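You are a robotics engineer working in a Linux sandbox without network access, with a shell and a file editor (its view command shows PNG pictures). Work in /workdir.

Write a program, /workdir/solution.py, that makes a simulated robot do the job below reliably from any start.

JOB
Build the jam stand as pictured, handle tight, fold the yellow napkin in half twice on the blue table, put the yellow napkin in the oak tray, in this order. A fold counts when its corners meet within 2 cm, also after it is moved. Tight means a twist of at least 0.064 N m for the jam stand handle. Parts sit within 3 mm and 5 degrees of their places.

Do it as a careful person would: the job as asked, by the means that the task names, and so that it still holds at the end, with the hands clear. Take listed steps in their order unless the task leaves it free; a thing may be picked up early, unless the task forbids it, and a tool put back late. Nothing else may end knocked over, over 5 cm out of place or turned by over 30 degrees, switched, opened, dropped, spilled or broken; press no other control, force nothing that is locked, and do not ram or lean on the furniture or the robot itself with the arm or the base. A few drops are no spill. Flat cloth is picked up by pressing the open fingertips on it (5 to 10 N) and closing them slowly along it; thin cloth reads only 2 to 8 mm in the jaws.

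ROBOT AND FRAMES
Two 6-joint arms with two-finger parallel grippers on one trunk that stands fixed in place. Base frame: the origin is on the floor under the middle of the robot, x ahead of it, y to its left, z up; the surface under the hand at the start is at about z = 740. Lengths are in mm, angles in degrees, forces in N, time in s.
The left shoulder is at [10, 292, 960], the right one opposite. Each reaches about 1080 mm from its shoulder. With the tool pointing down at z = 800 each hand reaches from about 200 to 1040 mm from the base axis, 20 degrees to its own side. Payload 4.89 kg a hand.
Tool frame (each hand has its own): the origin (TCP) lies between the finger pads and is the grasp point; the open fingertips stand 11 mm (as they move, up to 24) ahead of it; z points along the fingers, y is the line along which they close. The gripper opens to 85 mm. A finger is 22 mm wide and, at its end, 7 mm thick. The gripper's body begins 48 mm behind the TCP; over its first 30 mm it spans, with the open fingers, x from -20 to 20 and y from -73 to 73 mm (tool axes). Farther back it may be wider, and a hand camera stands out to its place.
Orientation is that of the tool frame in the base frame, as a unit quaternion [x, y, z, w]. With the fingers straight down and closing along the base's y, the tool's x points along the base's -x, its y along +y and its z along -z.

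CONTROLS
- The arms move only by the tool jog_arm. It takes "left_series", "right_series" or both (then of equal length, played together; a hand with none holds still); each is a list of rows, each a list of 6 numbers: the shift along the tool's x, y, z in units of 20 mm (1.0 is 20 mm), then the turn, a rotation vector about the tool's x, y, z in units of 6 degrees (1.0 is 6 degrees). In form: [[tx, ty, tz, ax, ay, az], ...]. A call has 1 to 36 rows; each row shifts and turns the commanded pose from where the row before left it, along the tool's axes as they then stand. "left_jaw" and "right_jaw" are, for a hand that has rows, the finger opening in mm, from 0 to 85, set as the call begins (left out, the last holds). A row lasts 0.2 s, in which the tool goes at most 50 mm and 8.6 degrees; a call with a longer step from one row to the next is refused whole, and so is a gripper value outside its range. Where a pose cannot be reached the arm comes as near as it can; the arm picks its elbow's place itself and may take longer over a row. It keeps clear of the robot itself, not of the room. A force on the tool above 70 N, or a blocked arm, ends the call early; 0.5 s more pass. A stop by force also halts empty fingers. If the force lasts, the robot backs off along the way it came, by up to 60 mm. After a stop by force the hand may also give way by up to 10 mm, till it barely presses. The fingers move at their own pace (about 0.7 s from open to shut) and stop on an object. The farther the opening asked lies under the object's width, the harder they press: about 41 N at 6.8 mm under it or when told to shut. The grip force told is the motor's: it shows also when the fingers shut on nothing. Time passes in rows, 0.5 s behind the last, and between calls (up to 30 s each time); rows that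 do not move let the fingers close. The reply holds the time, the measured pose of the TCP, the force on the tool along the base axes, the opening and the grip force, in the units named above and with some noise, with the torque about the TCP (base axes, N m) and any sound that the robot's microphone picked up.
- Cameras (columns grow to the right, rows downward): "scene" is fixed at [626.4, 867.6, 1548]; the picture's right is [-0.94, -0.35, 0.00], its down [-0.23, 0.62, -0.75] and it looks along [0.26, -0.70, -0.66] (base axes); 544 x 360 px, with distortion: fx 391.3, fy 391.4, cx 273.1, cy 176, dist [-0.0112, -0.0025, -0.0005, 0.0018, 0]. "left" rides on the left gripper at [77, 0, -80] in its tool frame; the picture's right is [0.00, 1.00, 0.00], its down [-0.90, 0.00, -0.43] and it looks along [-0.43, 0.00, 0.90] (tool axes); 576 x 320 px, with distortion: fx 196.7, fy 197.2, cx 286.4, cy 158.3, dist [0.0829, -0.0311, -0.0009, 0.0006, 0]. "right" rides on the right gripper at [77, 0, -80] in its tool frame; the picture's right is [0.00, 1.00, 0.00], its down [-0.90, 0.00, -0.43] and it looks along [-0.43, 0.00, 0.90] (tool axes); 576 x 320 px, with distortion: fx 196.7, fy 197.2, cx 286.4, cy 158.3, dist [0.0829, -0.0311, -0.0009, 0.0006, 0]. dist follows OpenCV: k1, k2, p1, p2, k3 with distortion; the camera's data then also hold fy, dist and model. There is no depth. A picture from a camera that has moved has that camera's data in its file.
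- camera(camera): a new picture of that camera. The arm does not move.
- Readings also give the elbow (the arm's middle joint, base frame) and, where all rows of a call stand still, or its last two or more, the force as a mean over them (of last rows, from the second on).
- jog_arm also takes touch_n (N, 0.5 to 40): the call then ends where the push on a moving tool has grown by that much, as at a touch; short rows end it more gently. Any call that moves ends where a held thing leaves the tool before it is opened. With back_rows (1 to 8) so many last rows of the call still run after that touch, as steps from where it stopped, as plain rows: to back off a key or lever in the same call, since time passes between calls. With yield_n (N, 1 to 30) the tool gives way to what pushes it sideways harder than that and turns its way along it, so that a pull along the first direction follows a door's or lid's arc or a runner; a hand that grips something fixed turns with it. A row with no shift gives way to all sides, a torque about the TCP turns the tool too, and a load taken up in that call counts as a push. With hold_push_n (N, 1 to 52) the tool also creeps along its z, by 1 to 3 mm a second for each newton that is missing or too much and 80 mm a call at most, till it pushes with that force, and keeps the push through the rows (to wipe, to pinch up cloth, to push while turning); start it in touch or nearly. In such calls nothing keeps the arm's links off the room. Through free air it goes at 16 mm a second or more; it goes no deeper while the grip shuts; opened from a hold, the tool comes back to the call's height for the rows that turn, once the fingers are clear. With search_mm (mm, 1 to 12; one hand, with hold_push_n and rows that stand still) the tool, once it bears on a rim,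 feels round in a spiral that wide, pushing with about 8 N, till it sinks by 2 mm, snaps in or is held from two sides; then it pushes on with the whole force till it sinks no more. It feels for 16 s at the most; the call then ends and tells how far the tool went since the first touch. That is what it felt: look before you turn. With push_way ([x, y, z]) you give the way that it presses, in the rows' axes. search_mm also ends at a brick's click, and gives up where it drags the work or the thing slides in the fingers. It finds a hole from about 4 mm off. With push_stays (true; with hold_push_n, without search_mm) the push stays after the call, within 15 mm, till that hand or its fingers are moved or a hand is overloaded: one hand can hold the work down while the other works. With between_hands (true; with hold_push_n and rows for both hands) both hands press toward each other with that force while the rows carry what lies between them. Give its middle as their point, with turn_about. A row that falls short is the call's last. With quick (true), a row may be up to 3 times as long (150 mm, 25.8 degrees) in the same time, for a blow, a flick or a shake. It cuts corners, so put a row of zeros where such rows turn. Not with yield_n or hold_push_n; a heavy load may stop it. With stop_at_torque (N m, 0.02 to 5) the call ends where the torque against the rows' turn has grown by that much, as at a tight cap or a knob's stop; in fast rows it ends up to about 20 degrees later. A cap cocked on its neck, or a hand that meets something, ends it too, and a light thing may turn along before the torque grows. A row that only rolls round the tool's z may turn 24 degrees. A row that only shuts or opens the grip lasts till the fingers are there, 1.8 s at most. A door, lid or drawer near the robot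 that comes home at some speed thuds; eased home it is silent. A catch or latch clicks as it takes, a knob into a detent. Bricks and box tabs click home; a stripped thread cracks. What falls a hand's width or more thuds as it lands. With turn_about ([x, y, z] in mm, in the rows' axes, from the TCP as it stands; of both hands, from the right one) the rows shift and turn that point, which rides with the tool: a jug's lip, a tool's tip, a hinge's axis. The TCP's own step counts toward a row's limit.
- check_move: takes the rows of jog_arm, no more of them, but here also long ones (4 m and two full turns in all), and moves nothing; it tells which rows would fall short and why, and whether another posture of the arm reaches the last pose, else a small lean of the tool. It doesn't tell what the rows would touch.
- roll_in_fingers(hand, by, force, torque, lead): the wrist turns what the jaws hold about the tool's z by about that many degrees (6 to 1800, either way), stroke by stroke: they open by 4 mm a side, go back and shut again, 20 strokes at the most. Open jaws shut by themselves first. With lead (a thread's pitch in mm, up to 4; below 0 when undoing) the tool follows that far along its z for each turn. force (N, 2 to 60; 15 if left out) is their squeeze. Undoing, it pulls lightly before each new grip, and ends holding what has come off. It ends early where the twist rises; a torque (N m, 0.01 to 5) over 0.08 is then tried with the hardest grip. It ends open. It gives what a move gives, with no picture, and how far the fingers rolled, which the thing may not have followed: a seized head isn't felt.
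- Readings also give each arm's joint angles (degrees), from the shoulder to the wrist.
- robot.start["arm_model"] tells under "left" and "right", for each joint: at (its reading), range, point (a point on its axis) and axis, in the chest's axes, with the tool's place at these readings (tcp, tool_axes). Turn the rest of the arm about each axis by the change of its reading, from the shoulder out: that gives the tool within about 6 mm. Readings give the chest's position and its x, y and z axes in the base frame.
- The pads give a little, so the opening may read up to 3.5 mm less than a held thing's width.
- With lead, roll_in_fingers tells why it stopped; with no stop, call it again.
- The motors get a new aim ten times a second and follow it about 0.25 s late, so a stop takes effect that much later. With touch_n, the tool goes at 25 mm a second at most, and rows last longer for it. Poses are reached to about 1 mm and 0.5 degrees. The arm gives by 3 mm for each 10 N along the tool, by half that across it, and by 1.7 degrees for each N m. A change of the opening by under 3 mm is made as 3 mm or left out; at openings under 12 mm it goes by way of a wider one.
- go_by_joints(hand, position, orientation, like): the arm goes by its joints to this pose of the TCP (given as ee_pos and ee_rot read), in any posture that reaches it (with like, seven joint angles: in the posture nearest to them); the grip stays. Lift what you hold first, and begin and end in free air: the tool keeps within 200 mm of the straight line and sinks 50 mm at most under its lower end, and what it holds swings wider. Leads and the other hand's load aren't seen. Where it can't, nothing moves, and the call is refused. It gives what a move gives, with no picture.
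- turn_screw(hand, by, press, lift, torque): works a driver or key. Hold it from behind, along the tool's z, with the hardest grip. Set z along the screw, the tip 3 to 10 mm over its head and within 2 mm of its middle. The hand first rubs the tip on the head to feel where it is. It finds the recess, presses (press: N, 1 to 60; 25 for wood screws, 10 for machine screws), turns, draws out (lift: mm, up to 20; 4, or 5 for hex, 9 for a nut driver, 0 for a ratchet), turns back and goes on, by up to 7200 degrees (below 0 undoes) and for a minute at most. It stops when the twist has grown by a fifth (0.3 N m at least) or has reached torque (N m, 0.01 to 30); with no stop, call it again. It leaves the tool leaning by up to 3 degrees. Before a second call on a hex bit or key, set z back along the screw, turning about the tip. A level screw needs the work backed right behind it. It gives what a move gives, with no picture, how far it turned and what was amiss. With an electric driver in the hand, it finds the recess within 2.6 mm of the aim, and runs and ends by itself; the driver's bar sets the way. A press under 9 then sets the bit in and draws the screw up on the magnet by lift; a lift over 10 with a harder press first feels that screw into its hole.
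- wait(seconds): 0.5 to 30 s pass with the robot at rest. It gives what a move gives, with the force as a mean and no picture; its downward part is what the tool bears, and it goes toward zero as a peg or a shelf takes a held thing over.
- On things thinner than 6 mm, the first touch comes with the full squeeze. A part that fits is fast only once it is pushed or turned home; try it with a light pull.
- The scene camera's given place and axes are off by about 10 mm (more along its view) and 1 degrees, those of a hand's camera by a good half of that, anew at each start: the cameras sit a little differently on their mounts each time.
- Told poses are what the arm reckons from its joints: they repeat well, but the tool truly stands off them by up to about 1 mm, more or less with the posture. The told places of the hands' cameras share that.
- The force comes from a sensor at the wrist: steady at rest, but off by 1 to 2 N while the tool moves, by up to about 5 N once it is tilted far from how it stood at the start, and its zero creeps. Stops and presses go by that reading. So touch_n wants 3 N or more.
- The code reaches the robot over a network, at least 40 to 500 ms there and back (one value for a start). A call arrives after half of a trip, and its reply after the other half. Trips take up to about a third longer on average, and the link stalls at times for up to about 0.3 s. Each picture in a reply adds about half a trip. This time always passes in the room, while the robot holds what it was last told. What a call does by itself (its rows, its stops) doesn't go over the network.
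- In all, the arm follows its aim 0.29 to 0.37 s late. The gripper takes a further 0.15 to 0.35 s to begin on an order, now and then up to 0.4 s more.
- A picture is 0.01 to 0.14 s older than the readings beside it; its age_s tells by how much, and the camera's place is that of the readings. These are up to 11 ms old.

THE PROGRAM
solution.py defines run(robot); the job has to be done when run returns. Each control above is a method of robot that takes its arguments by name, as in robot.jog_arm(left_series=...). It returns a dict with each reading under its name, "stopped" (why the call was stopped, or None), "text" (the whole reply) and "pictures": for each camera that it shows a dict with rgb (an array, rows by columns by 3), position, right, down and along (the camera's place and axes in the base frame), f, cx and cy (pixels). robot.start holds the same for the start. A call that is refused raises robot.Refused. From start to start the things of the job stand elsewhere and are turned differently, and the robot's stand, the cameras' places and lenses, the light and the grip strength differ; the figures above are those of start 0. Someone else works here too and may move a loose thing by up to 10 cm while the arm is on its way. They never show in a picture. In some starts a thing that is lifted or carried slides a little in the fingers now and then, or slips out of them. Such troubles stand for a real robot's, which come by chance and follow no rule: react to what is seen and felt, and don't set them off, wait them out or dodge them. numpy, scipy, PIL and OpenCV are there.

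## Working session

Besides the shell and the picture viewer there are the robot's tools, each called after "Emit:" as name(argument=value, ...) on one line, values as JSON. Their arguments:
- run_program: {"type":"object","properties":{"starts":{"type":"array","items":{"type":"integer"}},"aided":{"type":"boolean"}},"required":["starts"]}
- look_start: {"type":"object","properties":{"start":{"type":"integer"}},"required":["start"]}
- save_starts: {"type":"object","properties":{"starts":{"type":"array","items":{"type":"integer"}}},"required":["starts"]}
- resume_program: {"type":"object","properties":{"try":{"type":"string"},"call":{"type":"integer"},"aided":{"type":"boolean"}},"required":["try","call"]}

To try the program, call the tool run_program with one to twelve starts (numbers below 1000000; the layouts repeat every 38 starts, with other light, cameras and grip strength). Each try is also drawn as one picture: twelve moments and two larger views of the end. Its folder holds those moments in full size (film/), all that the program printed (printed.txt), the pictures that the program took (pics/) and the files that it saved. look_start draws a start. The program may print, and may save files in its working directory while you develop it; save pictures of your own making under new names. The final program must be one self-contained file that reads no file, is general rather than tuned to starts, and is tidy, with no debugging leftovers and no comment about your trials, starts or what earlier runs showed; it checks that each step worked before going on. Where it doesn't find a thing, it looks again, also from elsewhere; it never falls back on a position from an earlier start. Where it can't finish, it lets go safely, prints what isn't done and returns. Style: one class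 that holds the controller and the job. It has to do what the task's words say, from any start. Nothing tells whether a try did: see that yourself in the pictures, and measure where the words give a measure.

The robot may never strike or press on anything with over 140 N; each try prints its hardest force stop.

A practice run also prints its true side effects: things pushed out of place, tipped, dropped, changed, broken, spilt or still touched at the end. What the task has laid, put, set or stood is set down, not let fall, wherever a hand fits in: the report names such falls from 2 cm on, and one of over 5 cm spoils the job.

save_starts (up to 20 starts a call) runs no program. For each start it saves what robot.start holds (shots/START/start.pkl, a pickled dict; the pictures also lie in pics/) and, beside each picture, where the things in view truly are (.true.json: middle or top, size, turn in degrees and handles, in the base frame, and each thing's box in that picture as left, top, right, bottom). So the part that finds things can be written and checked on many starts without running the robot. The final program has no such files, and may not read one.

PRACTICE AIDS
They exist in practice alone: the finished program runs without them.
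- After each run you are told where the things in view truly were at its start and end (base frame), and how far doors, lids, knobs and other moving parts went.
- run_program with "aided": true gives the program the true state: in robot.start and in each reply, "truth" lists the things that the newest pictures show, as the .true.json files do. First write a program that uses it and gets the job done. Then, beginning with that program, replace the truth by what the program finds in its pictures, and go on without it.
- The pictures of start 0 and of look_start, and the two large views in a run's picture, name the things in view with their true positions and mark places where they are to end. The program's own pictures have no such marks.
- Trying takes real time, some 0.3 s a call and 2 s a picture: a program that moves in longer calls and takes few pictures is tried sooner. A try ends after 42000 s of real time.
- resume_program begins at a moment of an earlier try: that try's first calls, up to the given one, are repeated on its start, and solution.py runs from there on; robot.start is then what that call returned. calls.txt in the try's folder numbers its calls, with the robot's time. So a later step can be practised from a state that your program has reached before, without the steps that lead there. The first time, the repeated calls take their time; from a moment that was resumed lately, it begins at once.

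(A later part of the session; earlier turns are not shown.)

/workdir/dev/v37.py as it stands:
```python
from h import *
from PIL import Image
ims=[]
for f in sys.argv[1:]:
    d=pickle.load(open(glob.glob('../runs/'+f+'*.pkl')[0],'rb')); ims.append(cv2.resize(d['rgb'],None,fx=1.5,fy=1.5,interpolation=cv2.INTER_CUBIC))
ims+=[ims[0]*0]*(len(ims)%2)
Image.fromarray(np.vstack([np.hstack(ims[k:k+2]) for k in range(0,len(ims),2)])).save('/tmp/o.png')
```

View /tmp/o.png

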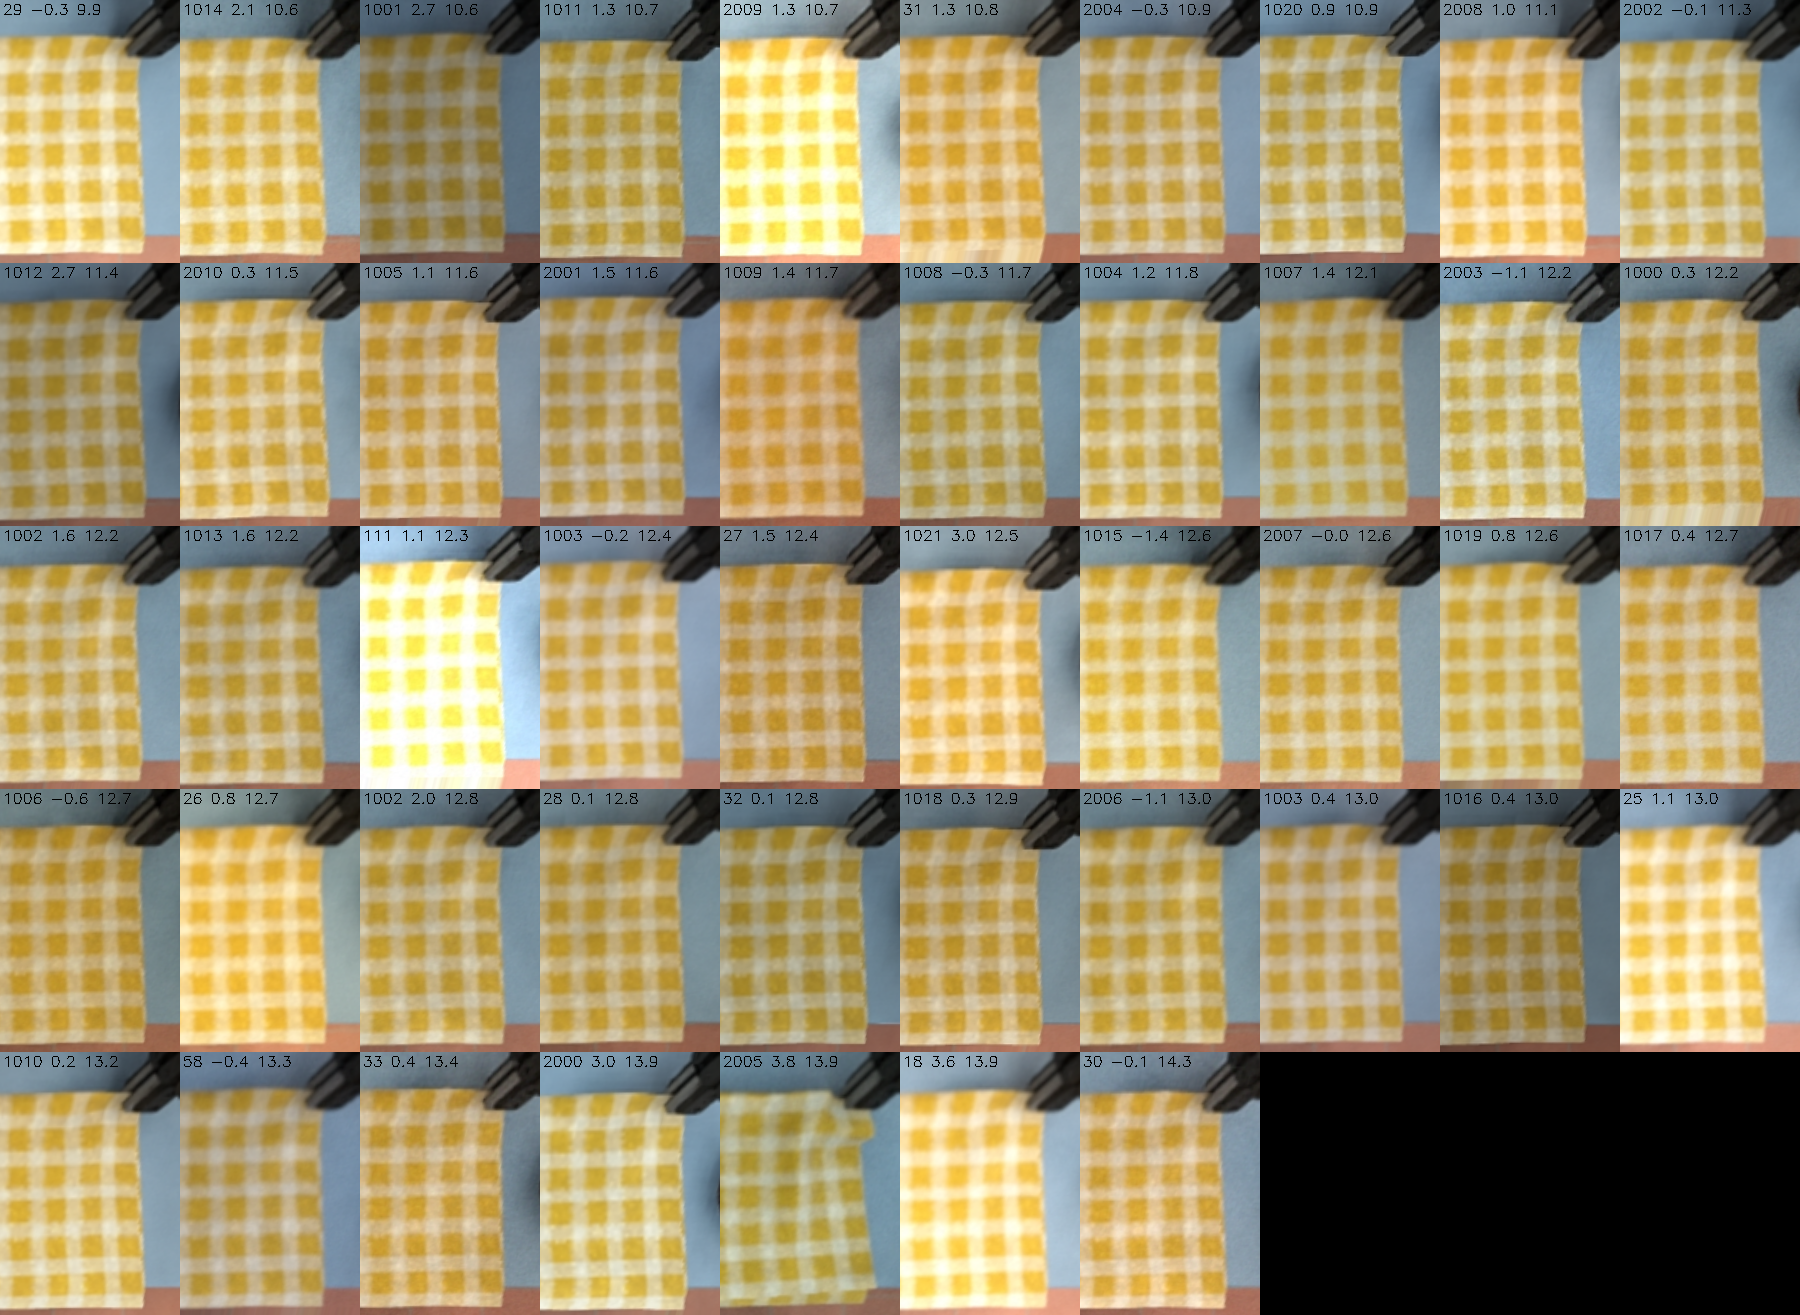

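```bash
cd /workdir/dev; python v37.py 034_start2016/p153 034_start2016/p159 034_start2016/p189 034_start2017/p212 034_start2017/p223 034_start2017/p230 && cp /tmp/o.png /tmp/o2.png
```

```text
(no output)
```

View /tmp/o2.png

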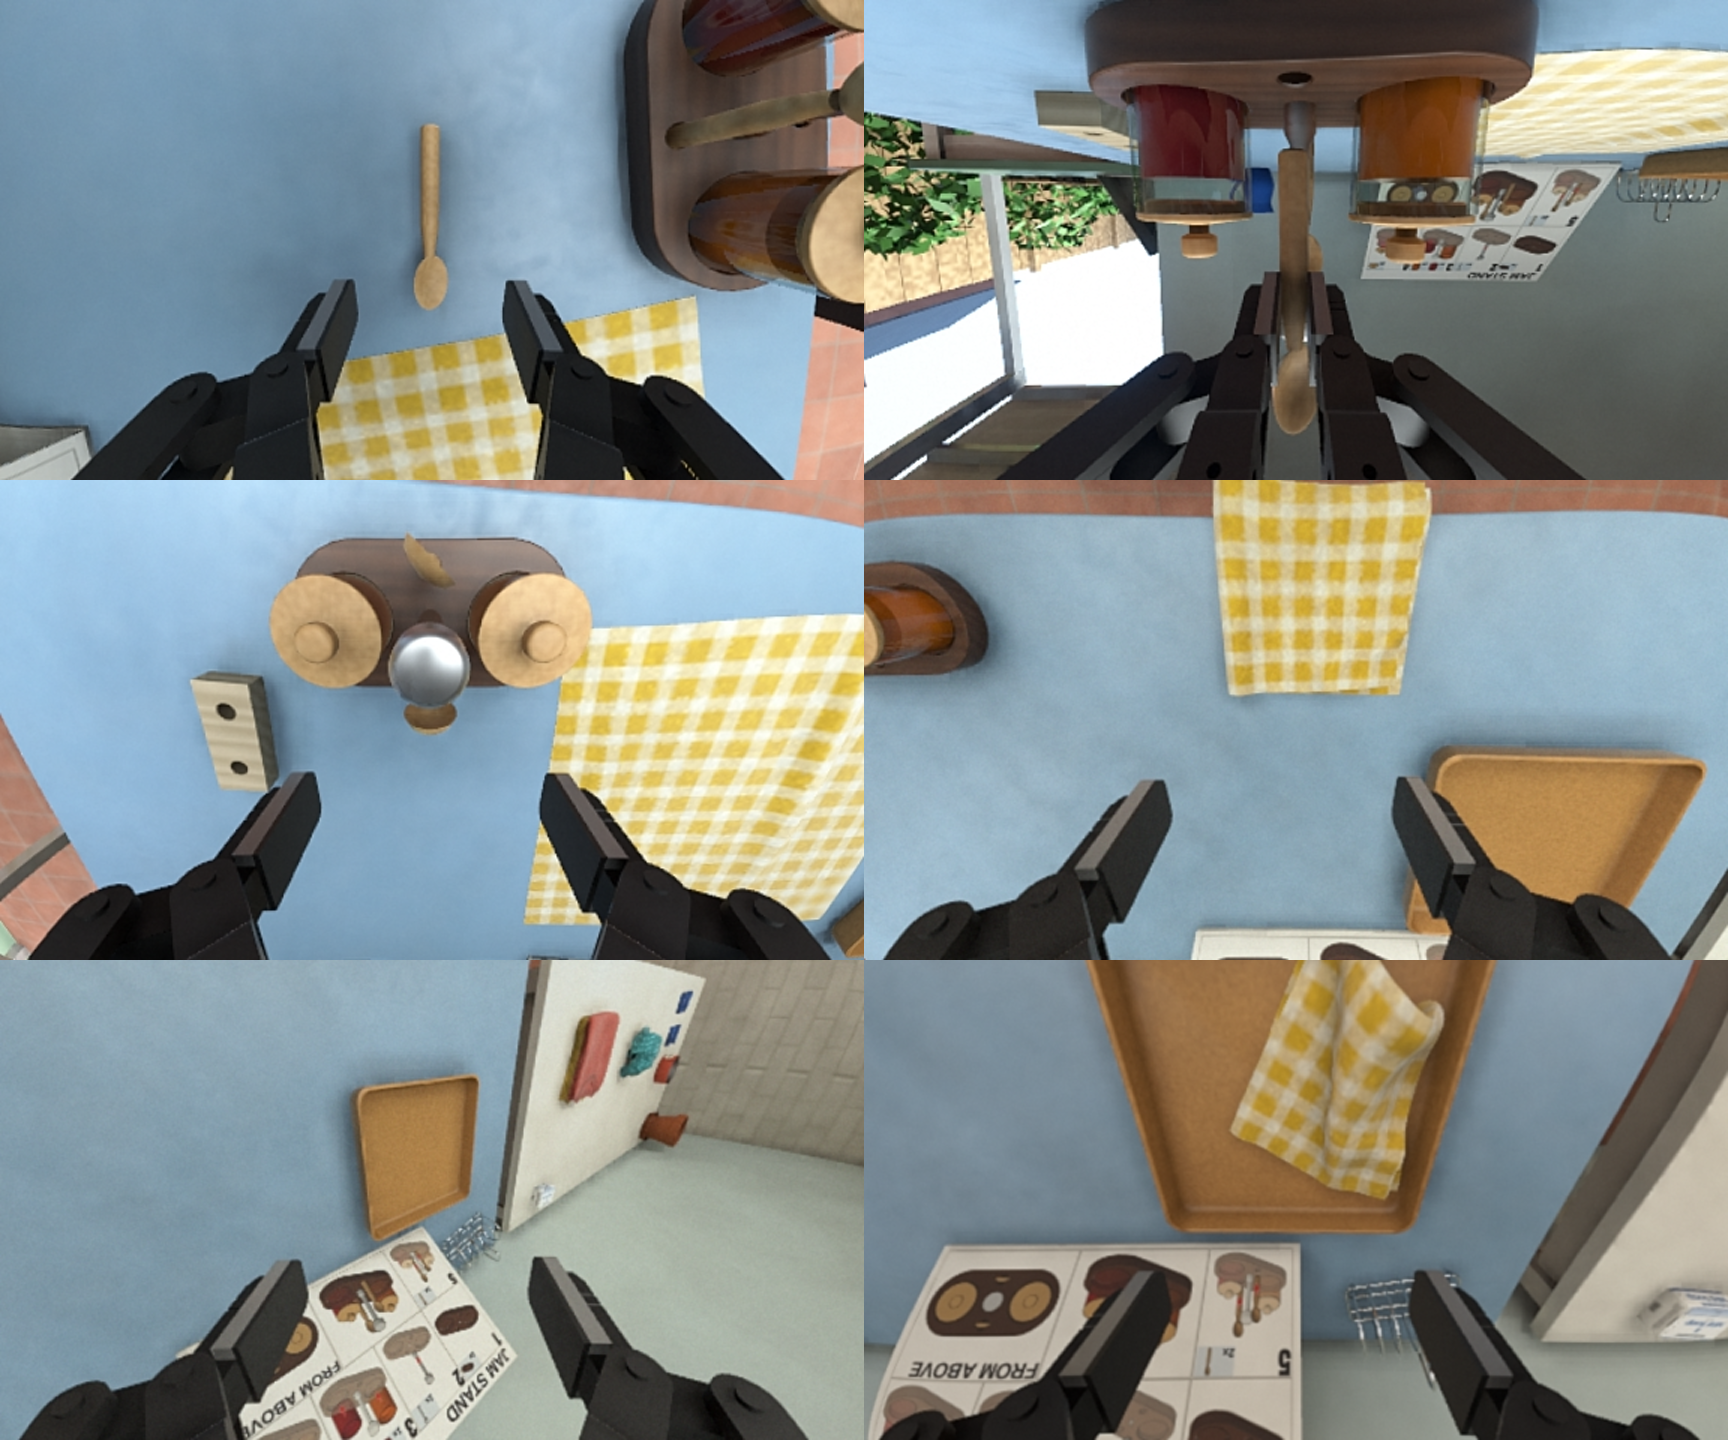

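```bash
cd /workdir; cat dev/x5.py | head -60; sed -n 210,224p runs/034_start2017/calls.txt; for s in runs/03[134]_start*; do grep -h 'CLOTH' $s/log.txt | tail -1 | grep '748' | sed 's/np.float64//; s/array//g' | tr -d '\n'; grep -h TRAY $s/log.txt | tail -1 | tr -d '\n'; grep -h ' L .* lay_in_tray' $s/log.txt | sed -n 3p | cut -d' ' -f5-14; done
```

```text
class Exp(Probe):
    def move(self, ways, *a, **k):
        if len(ways) == 2 and len(ways['left']) == 16:
            for n in range(0, 16, 4):
                Probe.move(self, {h: w[n:n+4] for h, w in ways.items()}, *a, **k)
                if n in (4, 12): self.look('right')
            return
        return Probe.move(self, ways, *a, **k)
def run(robot):
    d = pickle.load(open('/workdir/runs/023_start20/p051_right_look_at_napkin-fold_again.pkl','rb'))
    d40 = pickle.load(open('/workdir/runs/023_start20/p040_left_look_at_napkin-fold_once.pkl','rb'))
    class R:
        start = dict(pickle.load(open('/workdir/shots/20/start.pkl','rb')), **{k: v for k, v in robot.start.items()})
        def __getattr__(s, k): return getattr(robot, k)
    j = Exp(R())
    for k, v in d['state'].items(): setattr(j, k, v)
    keep = j.reply; j.reply = d40['reply']; j.napkin = j.cloth([j.make_view('left', d40)], (683, 85)); j.reply = keep
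    j.crest = np.array([[749.2, -134.4], [749.2, 184.3]])
    try:
        j.fold_again()
    except j.Hitch as e: log(e)
210 548.1 s jog_arm
211 551.5 s jog_arm
212 551.6 s camera
213 554.2 s jog_arm
214 554.3 s camera
215 556.5 s jog_arm
216 558.5 s jog_arm
217 560.5 s jog_arm
218 561.9 s jog_arm
219 563.9 s jog_arm
220 564.9 s jog_arm
221 567.7 s jog_arm
222 569.0 s jog_arm
223 569.1 s camera
224 577.5 s jog_arm
   CLOTH (([795.3, 418.1, 748. ]), 9.5, ([176.9, 178.6]), np.False_)   TRAY [804.1 412.9 740.   11.6] [856.0, 489.8, 778.6] F [-1.7, -2.3, 6.4] w 2.9 38.9
   CLOTH (([819.1, 418.3, 748. ]), 4.6, ([174.4, 177. ]), np.True_)   TRAY [826.5 408.8 740.    6.3] [884.3, 482.9, 780.2] F [-1.6, -1.5, 3.4] w 2.8 35.9
   CLOTH (([937.5, 438.6, 748. ]), 9.0, ([173.6, 176.9]), np.False_)   TRAY [942.4 433.  740.    8.5] [983.7, 496.9, 779.5] F [-1.3, 0.7, 2.9] w 2.8 44.3
   CLOTH (([890.1, 393.3, 748. ]), -7.4, ([173.9, 182.1]), np.False_)   TRAY [897.7 376.  740.   -4.8] [965.5, 436.8, 778.0] F [-0.8, -0.9, 5.6] w 2.8 39.2
   CLOTH (([812.4, 421. , 748. ]), -9.9, ([175.5, 178.4]), np.False_)   TRAY [818.6 409.4 740.   -6.9] [891.8, 466.5, 779.1] F [-1.0, -1.3, 4.3] w 2.9 36.8
   CLOTH (([911.6, 384.3, 748. ]), 7.5, ([175.9, 177.6]), np.False_)   TRAY [916.8 377.6 740.    9.5] [968.2, 453.6, 779.3] F [-2.1, -1.8, 4.9] w 2.9 41.8
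   CLOTH (([853.5, 433.5, 748. ]), -5.5, ([175.5, 177.4]), np.True_)   TRAY [860.4 426.3 740.   -2.7] [930.8, 488.0, 778.8] F [-1.1, -1.6, 5.7] w 2.8 37.9
   CLOTH (([798.2, 405.6, 748. ]), -24.6, ([177.3, 177.4]), np.False_)   TRAY [799.6 398.9 740.  -23.8] [886.5, 432.0, 779.5] F [0.1, -0.7, 3.2] w 2.8 33.6
   CLOTH (([870.6, 412.7, 748. ]), -19.4, ([176.7, 177.5]), np.False_)   TRAY [873.5 405.9 740.  -18.3] [955.8, 446.6, 779.4] F [0.0, 1.3, -0.7] w 2.9 44.9
   CLOTH (([855. , 441.4, 748. ]), -4.7, ([176.5, 178. ]), np.False_)   TRAY [859.6 433.4 740.   -3.1] [928.9, 495.0, 779.0] F [-0.9, -0.9, 3.9] w 2.7 38.3
   CLOTH (([866. , 430.2, 748. ]), 2.8, ([175.4, 177.4]), np.False_)   TRAY [876.9 421.1 740.    6.8] [933.4, 494.5, 778.5] F [-1.1, -0.7, 2.9] w 2.8 39.8
   CLOTH (([859. , 421.5, 748. ]), -1.1, ([174.6, 177.6]), np.True_)   TRAY [865.7 413.5 740.   -0.4] [932.6, 479.2, 779.3] F [-0.7, -1.8, 3.8] w 2.9 36.7
   CLOTH (([890.4, 375.1, 748. ]), 0.0, ([175.8, 177.3]), np.False_)   TRAY [900.9 366.8 740.    3.9] [960.5, 436.4, 777.9] F [-0.8, -0.2, 3.1] w 3.2 31.7
   CLOTH (([905.5, 419.3, 748. ]), 7.5, ([174.7, 178.2]), np.True_)   TRAY [911.1 414.4 740.    7.4] [965.6, 488.1, 780.7] F [-0.4, -1.1, 6.4] w 2.8 42.3
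   CLOTH (([916.5, 438.8, 748. ]), -22.0, ([172.2, 180.3]), np.False_)   TRAY [919.9 420.6 740.  -16.8] [997.1, 463.2, 778.1] F [-3.8, -0.6, 11.4] w 2.9 44.1
   CLOTH (([926.8, 411.1, 748. ]), 1.3, ([173.8, 178.1]), np.True_)   TRAY [931.7 406.4 740.    1.3] [991.0, 472.3, 779.5] F [-0.1, -0.8, 2.2] w 2.7 33.9
   CLOTH (([901. , 401.7, 748. ]), -10.9, ([174.4, 177. ]), np.False_)   TRAY [904.6 393.2 740.   -9.9] [976.8, 447.8, 780.3] F [-1.2, -1.2, 6.2] w 3.2 34.0
   TRAY [879.7 437.1 740.    9.4]    CLOTH (([912.5, 402.3, 748. ]), -16.6, ([174.4, 177.4]), np.False_)   TRAY [916.8 397.4 740.  -16.5] [991.4, 440.5, 778.3] F [-1.1, -0.9, 7.0] w 2.7 35.6
   CLOTH (([870.9, 392.2, 748. ]), 3.6, ([173.9, 177.8]), np.True_)   TRAY [879.9 383.4 740.    7.6] [938.7, 456.2, 778.5] F [-1.6, -0.3, 4.9] w 2.9 37.0
   CLOTH (([799.1, 409.8, 748. ]), 3.6, ([175. , 176.9]), np.True_)   TRAY [808.4 402.1 740.    7.3] [865.4, 476.3, 777.8] F [-0.7, -1.3, 3.2] w 2.9 35.0
   CLOTH (([908.3, 421.6, 748. ]), -3.0, ([176.6, 179.6]), np.False_)   TRAY [913.5 414.1 740.   -1.3] [976.0, 478.6, 779.2] F [-1.7, -1.3, 7.8] w 3.0 37.0
   CLOTH (([923. , 414.3, 748. ]), -25.0, ([175.3, 182.3]), np.False_)   TRAY [924.5 395.2 740.  -20.2] [1000.7, 435.7, 780.2] F [-2.5, -1.8, 8.2] w 2.8 35.5
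   CLOTH (([796.6, 438.7, 748. ]), (10.4), ([176. , 179.7]), np.False_)   TRAY [807.7 433.7 740.   14.6] [857.1, 512.2, 777.7] F [-0.7, -0.6, 2.7] w 2.8 34.6
   CLOTH (([824. , 447.6, 748. ]), (-20.5), ([178.5, 178.6]), np.False_)   TRAY [826.9 439.8 740.  -19.2] [911.3, 480.5, 778.7] F [-1.3, -0.7, 6.4] w 2.8 42.1
   CLOTH (([895.5, 434. , 748. ]), (1.1), ([173.4, 178.6]), np.False_)   TRAY [903.8 428.  740.    3.5] [961.7, 497.8, 777.5] F [-0.9, -1.2, 4.8] w 2.7 31.8
   CLOTH (([804.3, 433.9, 748. ]), (-4.2), ([177.5, 179.5]), np.False_)   TRAY [812.3 425.7 740.   -0.8] [879.4, 489.3, 778.5] F [-0.9, -0.6, 0.6] w 2.9 36.6
   CLOTH (([915.2, 401.6, 748. ]), (-11.2), ([174.5, 179.8]), np.True_)   TRAY [918.7 397.  740.  -12.2] [991.6, 446.0, 780.9] F [-1.7, -1.6, 11.0] w 2.8 45.1
   CLOTH (([936.5, 429.6, 748. ]), (-27.2), ([167.9, 173.3]), np.False_)   TRAY [939.7 376.1 740.   -1.1] [999.5, 442.0, 776.6] F [-2.0, -2.7, 3.2] w 2.7 35.7
   CLOTH (([759.7, 421.1, 748. ]), (1.4), ([177.4, 180.6]), np.True_)   TRAY [765.8 411.8 740.    4.6] [826.1, 483.4, 778.9] F [-1.2, -0.6, 3.5] w 3.2 33.7
   CLOTH (([878.8, 412. , 748. ]), (20.1), ([175.5, 177.3]), np.False_)   TRAY [892.  408.6 740.   24. ] [925.9, 495.5, 779.4] F [0.7, -1.1, 2.6] w 2.9 39.9
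   CLOTH (([895.9, 422.8, 748. ]), (12.7), ([172.6, 177.8]), np.False_)   TRAY [905.  418.  740.   15.7] [950.0, 498.4, 778.7] F [-0.1, -0.6, 3.4] w 2.7 40.7
   CLOTH (([874. , 399.8, 748. ]), (-3.0), ([174.9, 180.3]), np.True_)   TRAY [879.9 392.5 740.    0.5] [945.0, 458.1, 778.4] F [-1.0, -1.9, 8.5] w 2.8 34.9
   CLOTH (([951.8, 394.2, 748. ]), (-0.8), ([173.3, 179.4]), np.True_)   TRAY [954.6 388.3 740.   -0.6] [1012.3, 453.9, 779.6] F [0.1, -1.2, 5.3] w 2.8 37.3
   CLOTH (([868.4, 437.2, 748. ]), (19.1), ([174.8, 178.1]), np.False_)   TRAY [879.9 433.2 740.   21.9] [916.9, 518.3, 778.9] F [-0.8, -0.9, 3.0] w 2.7 43.2
```

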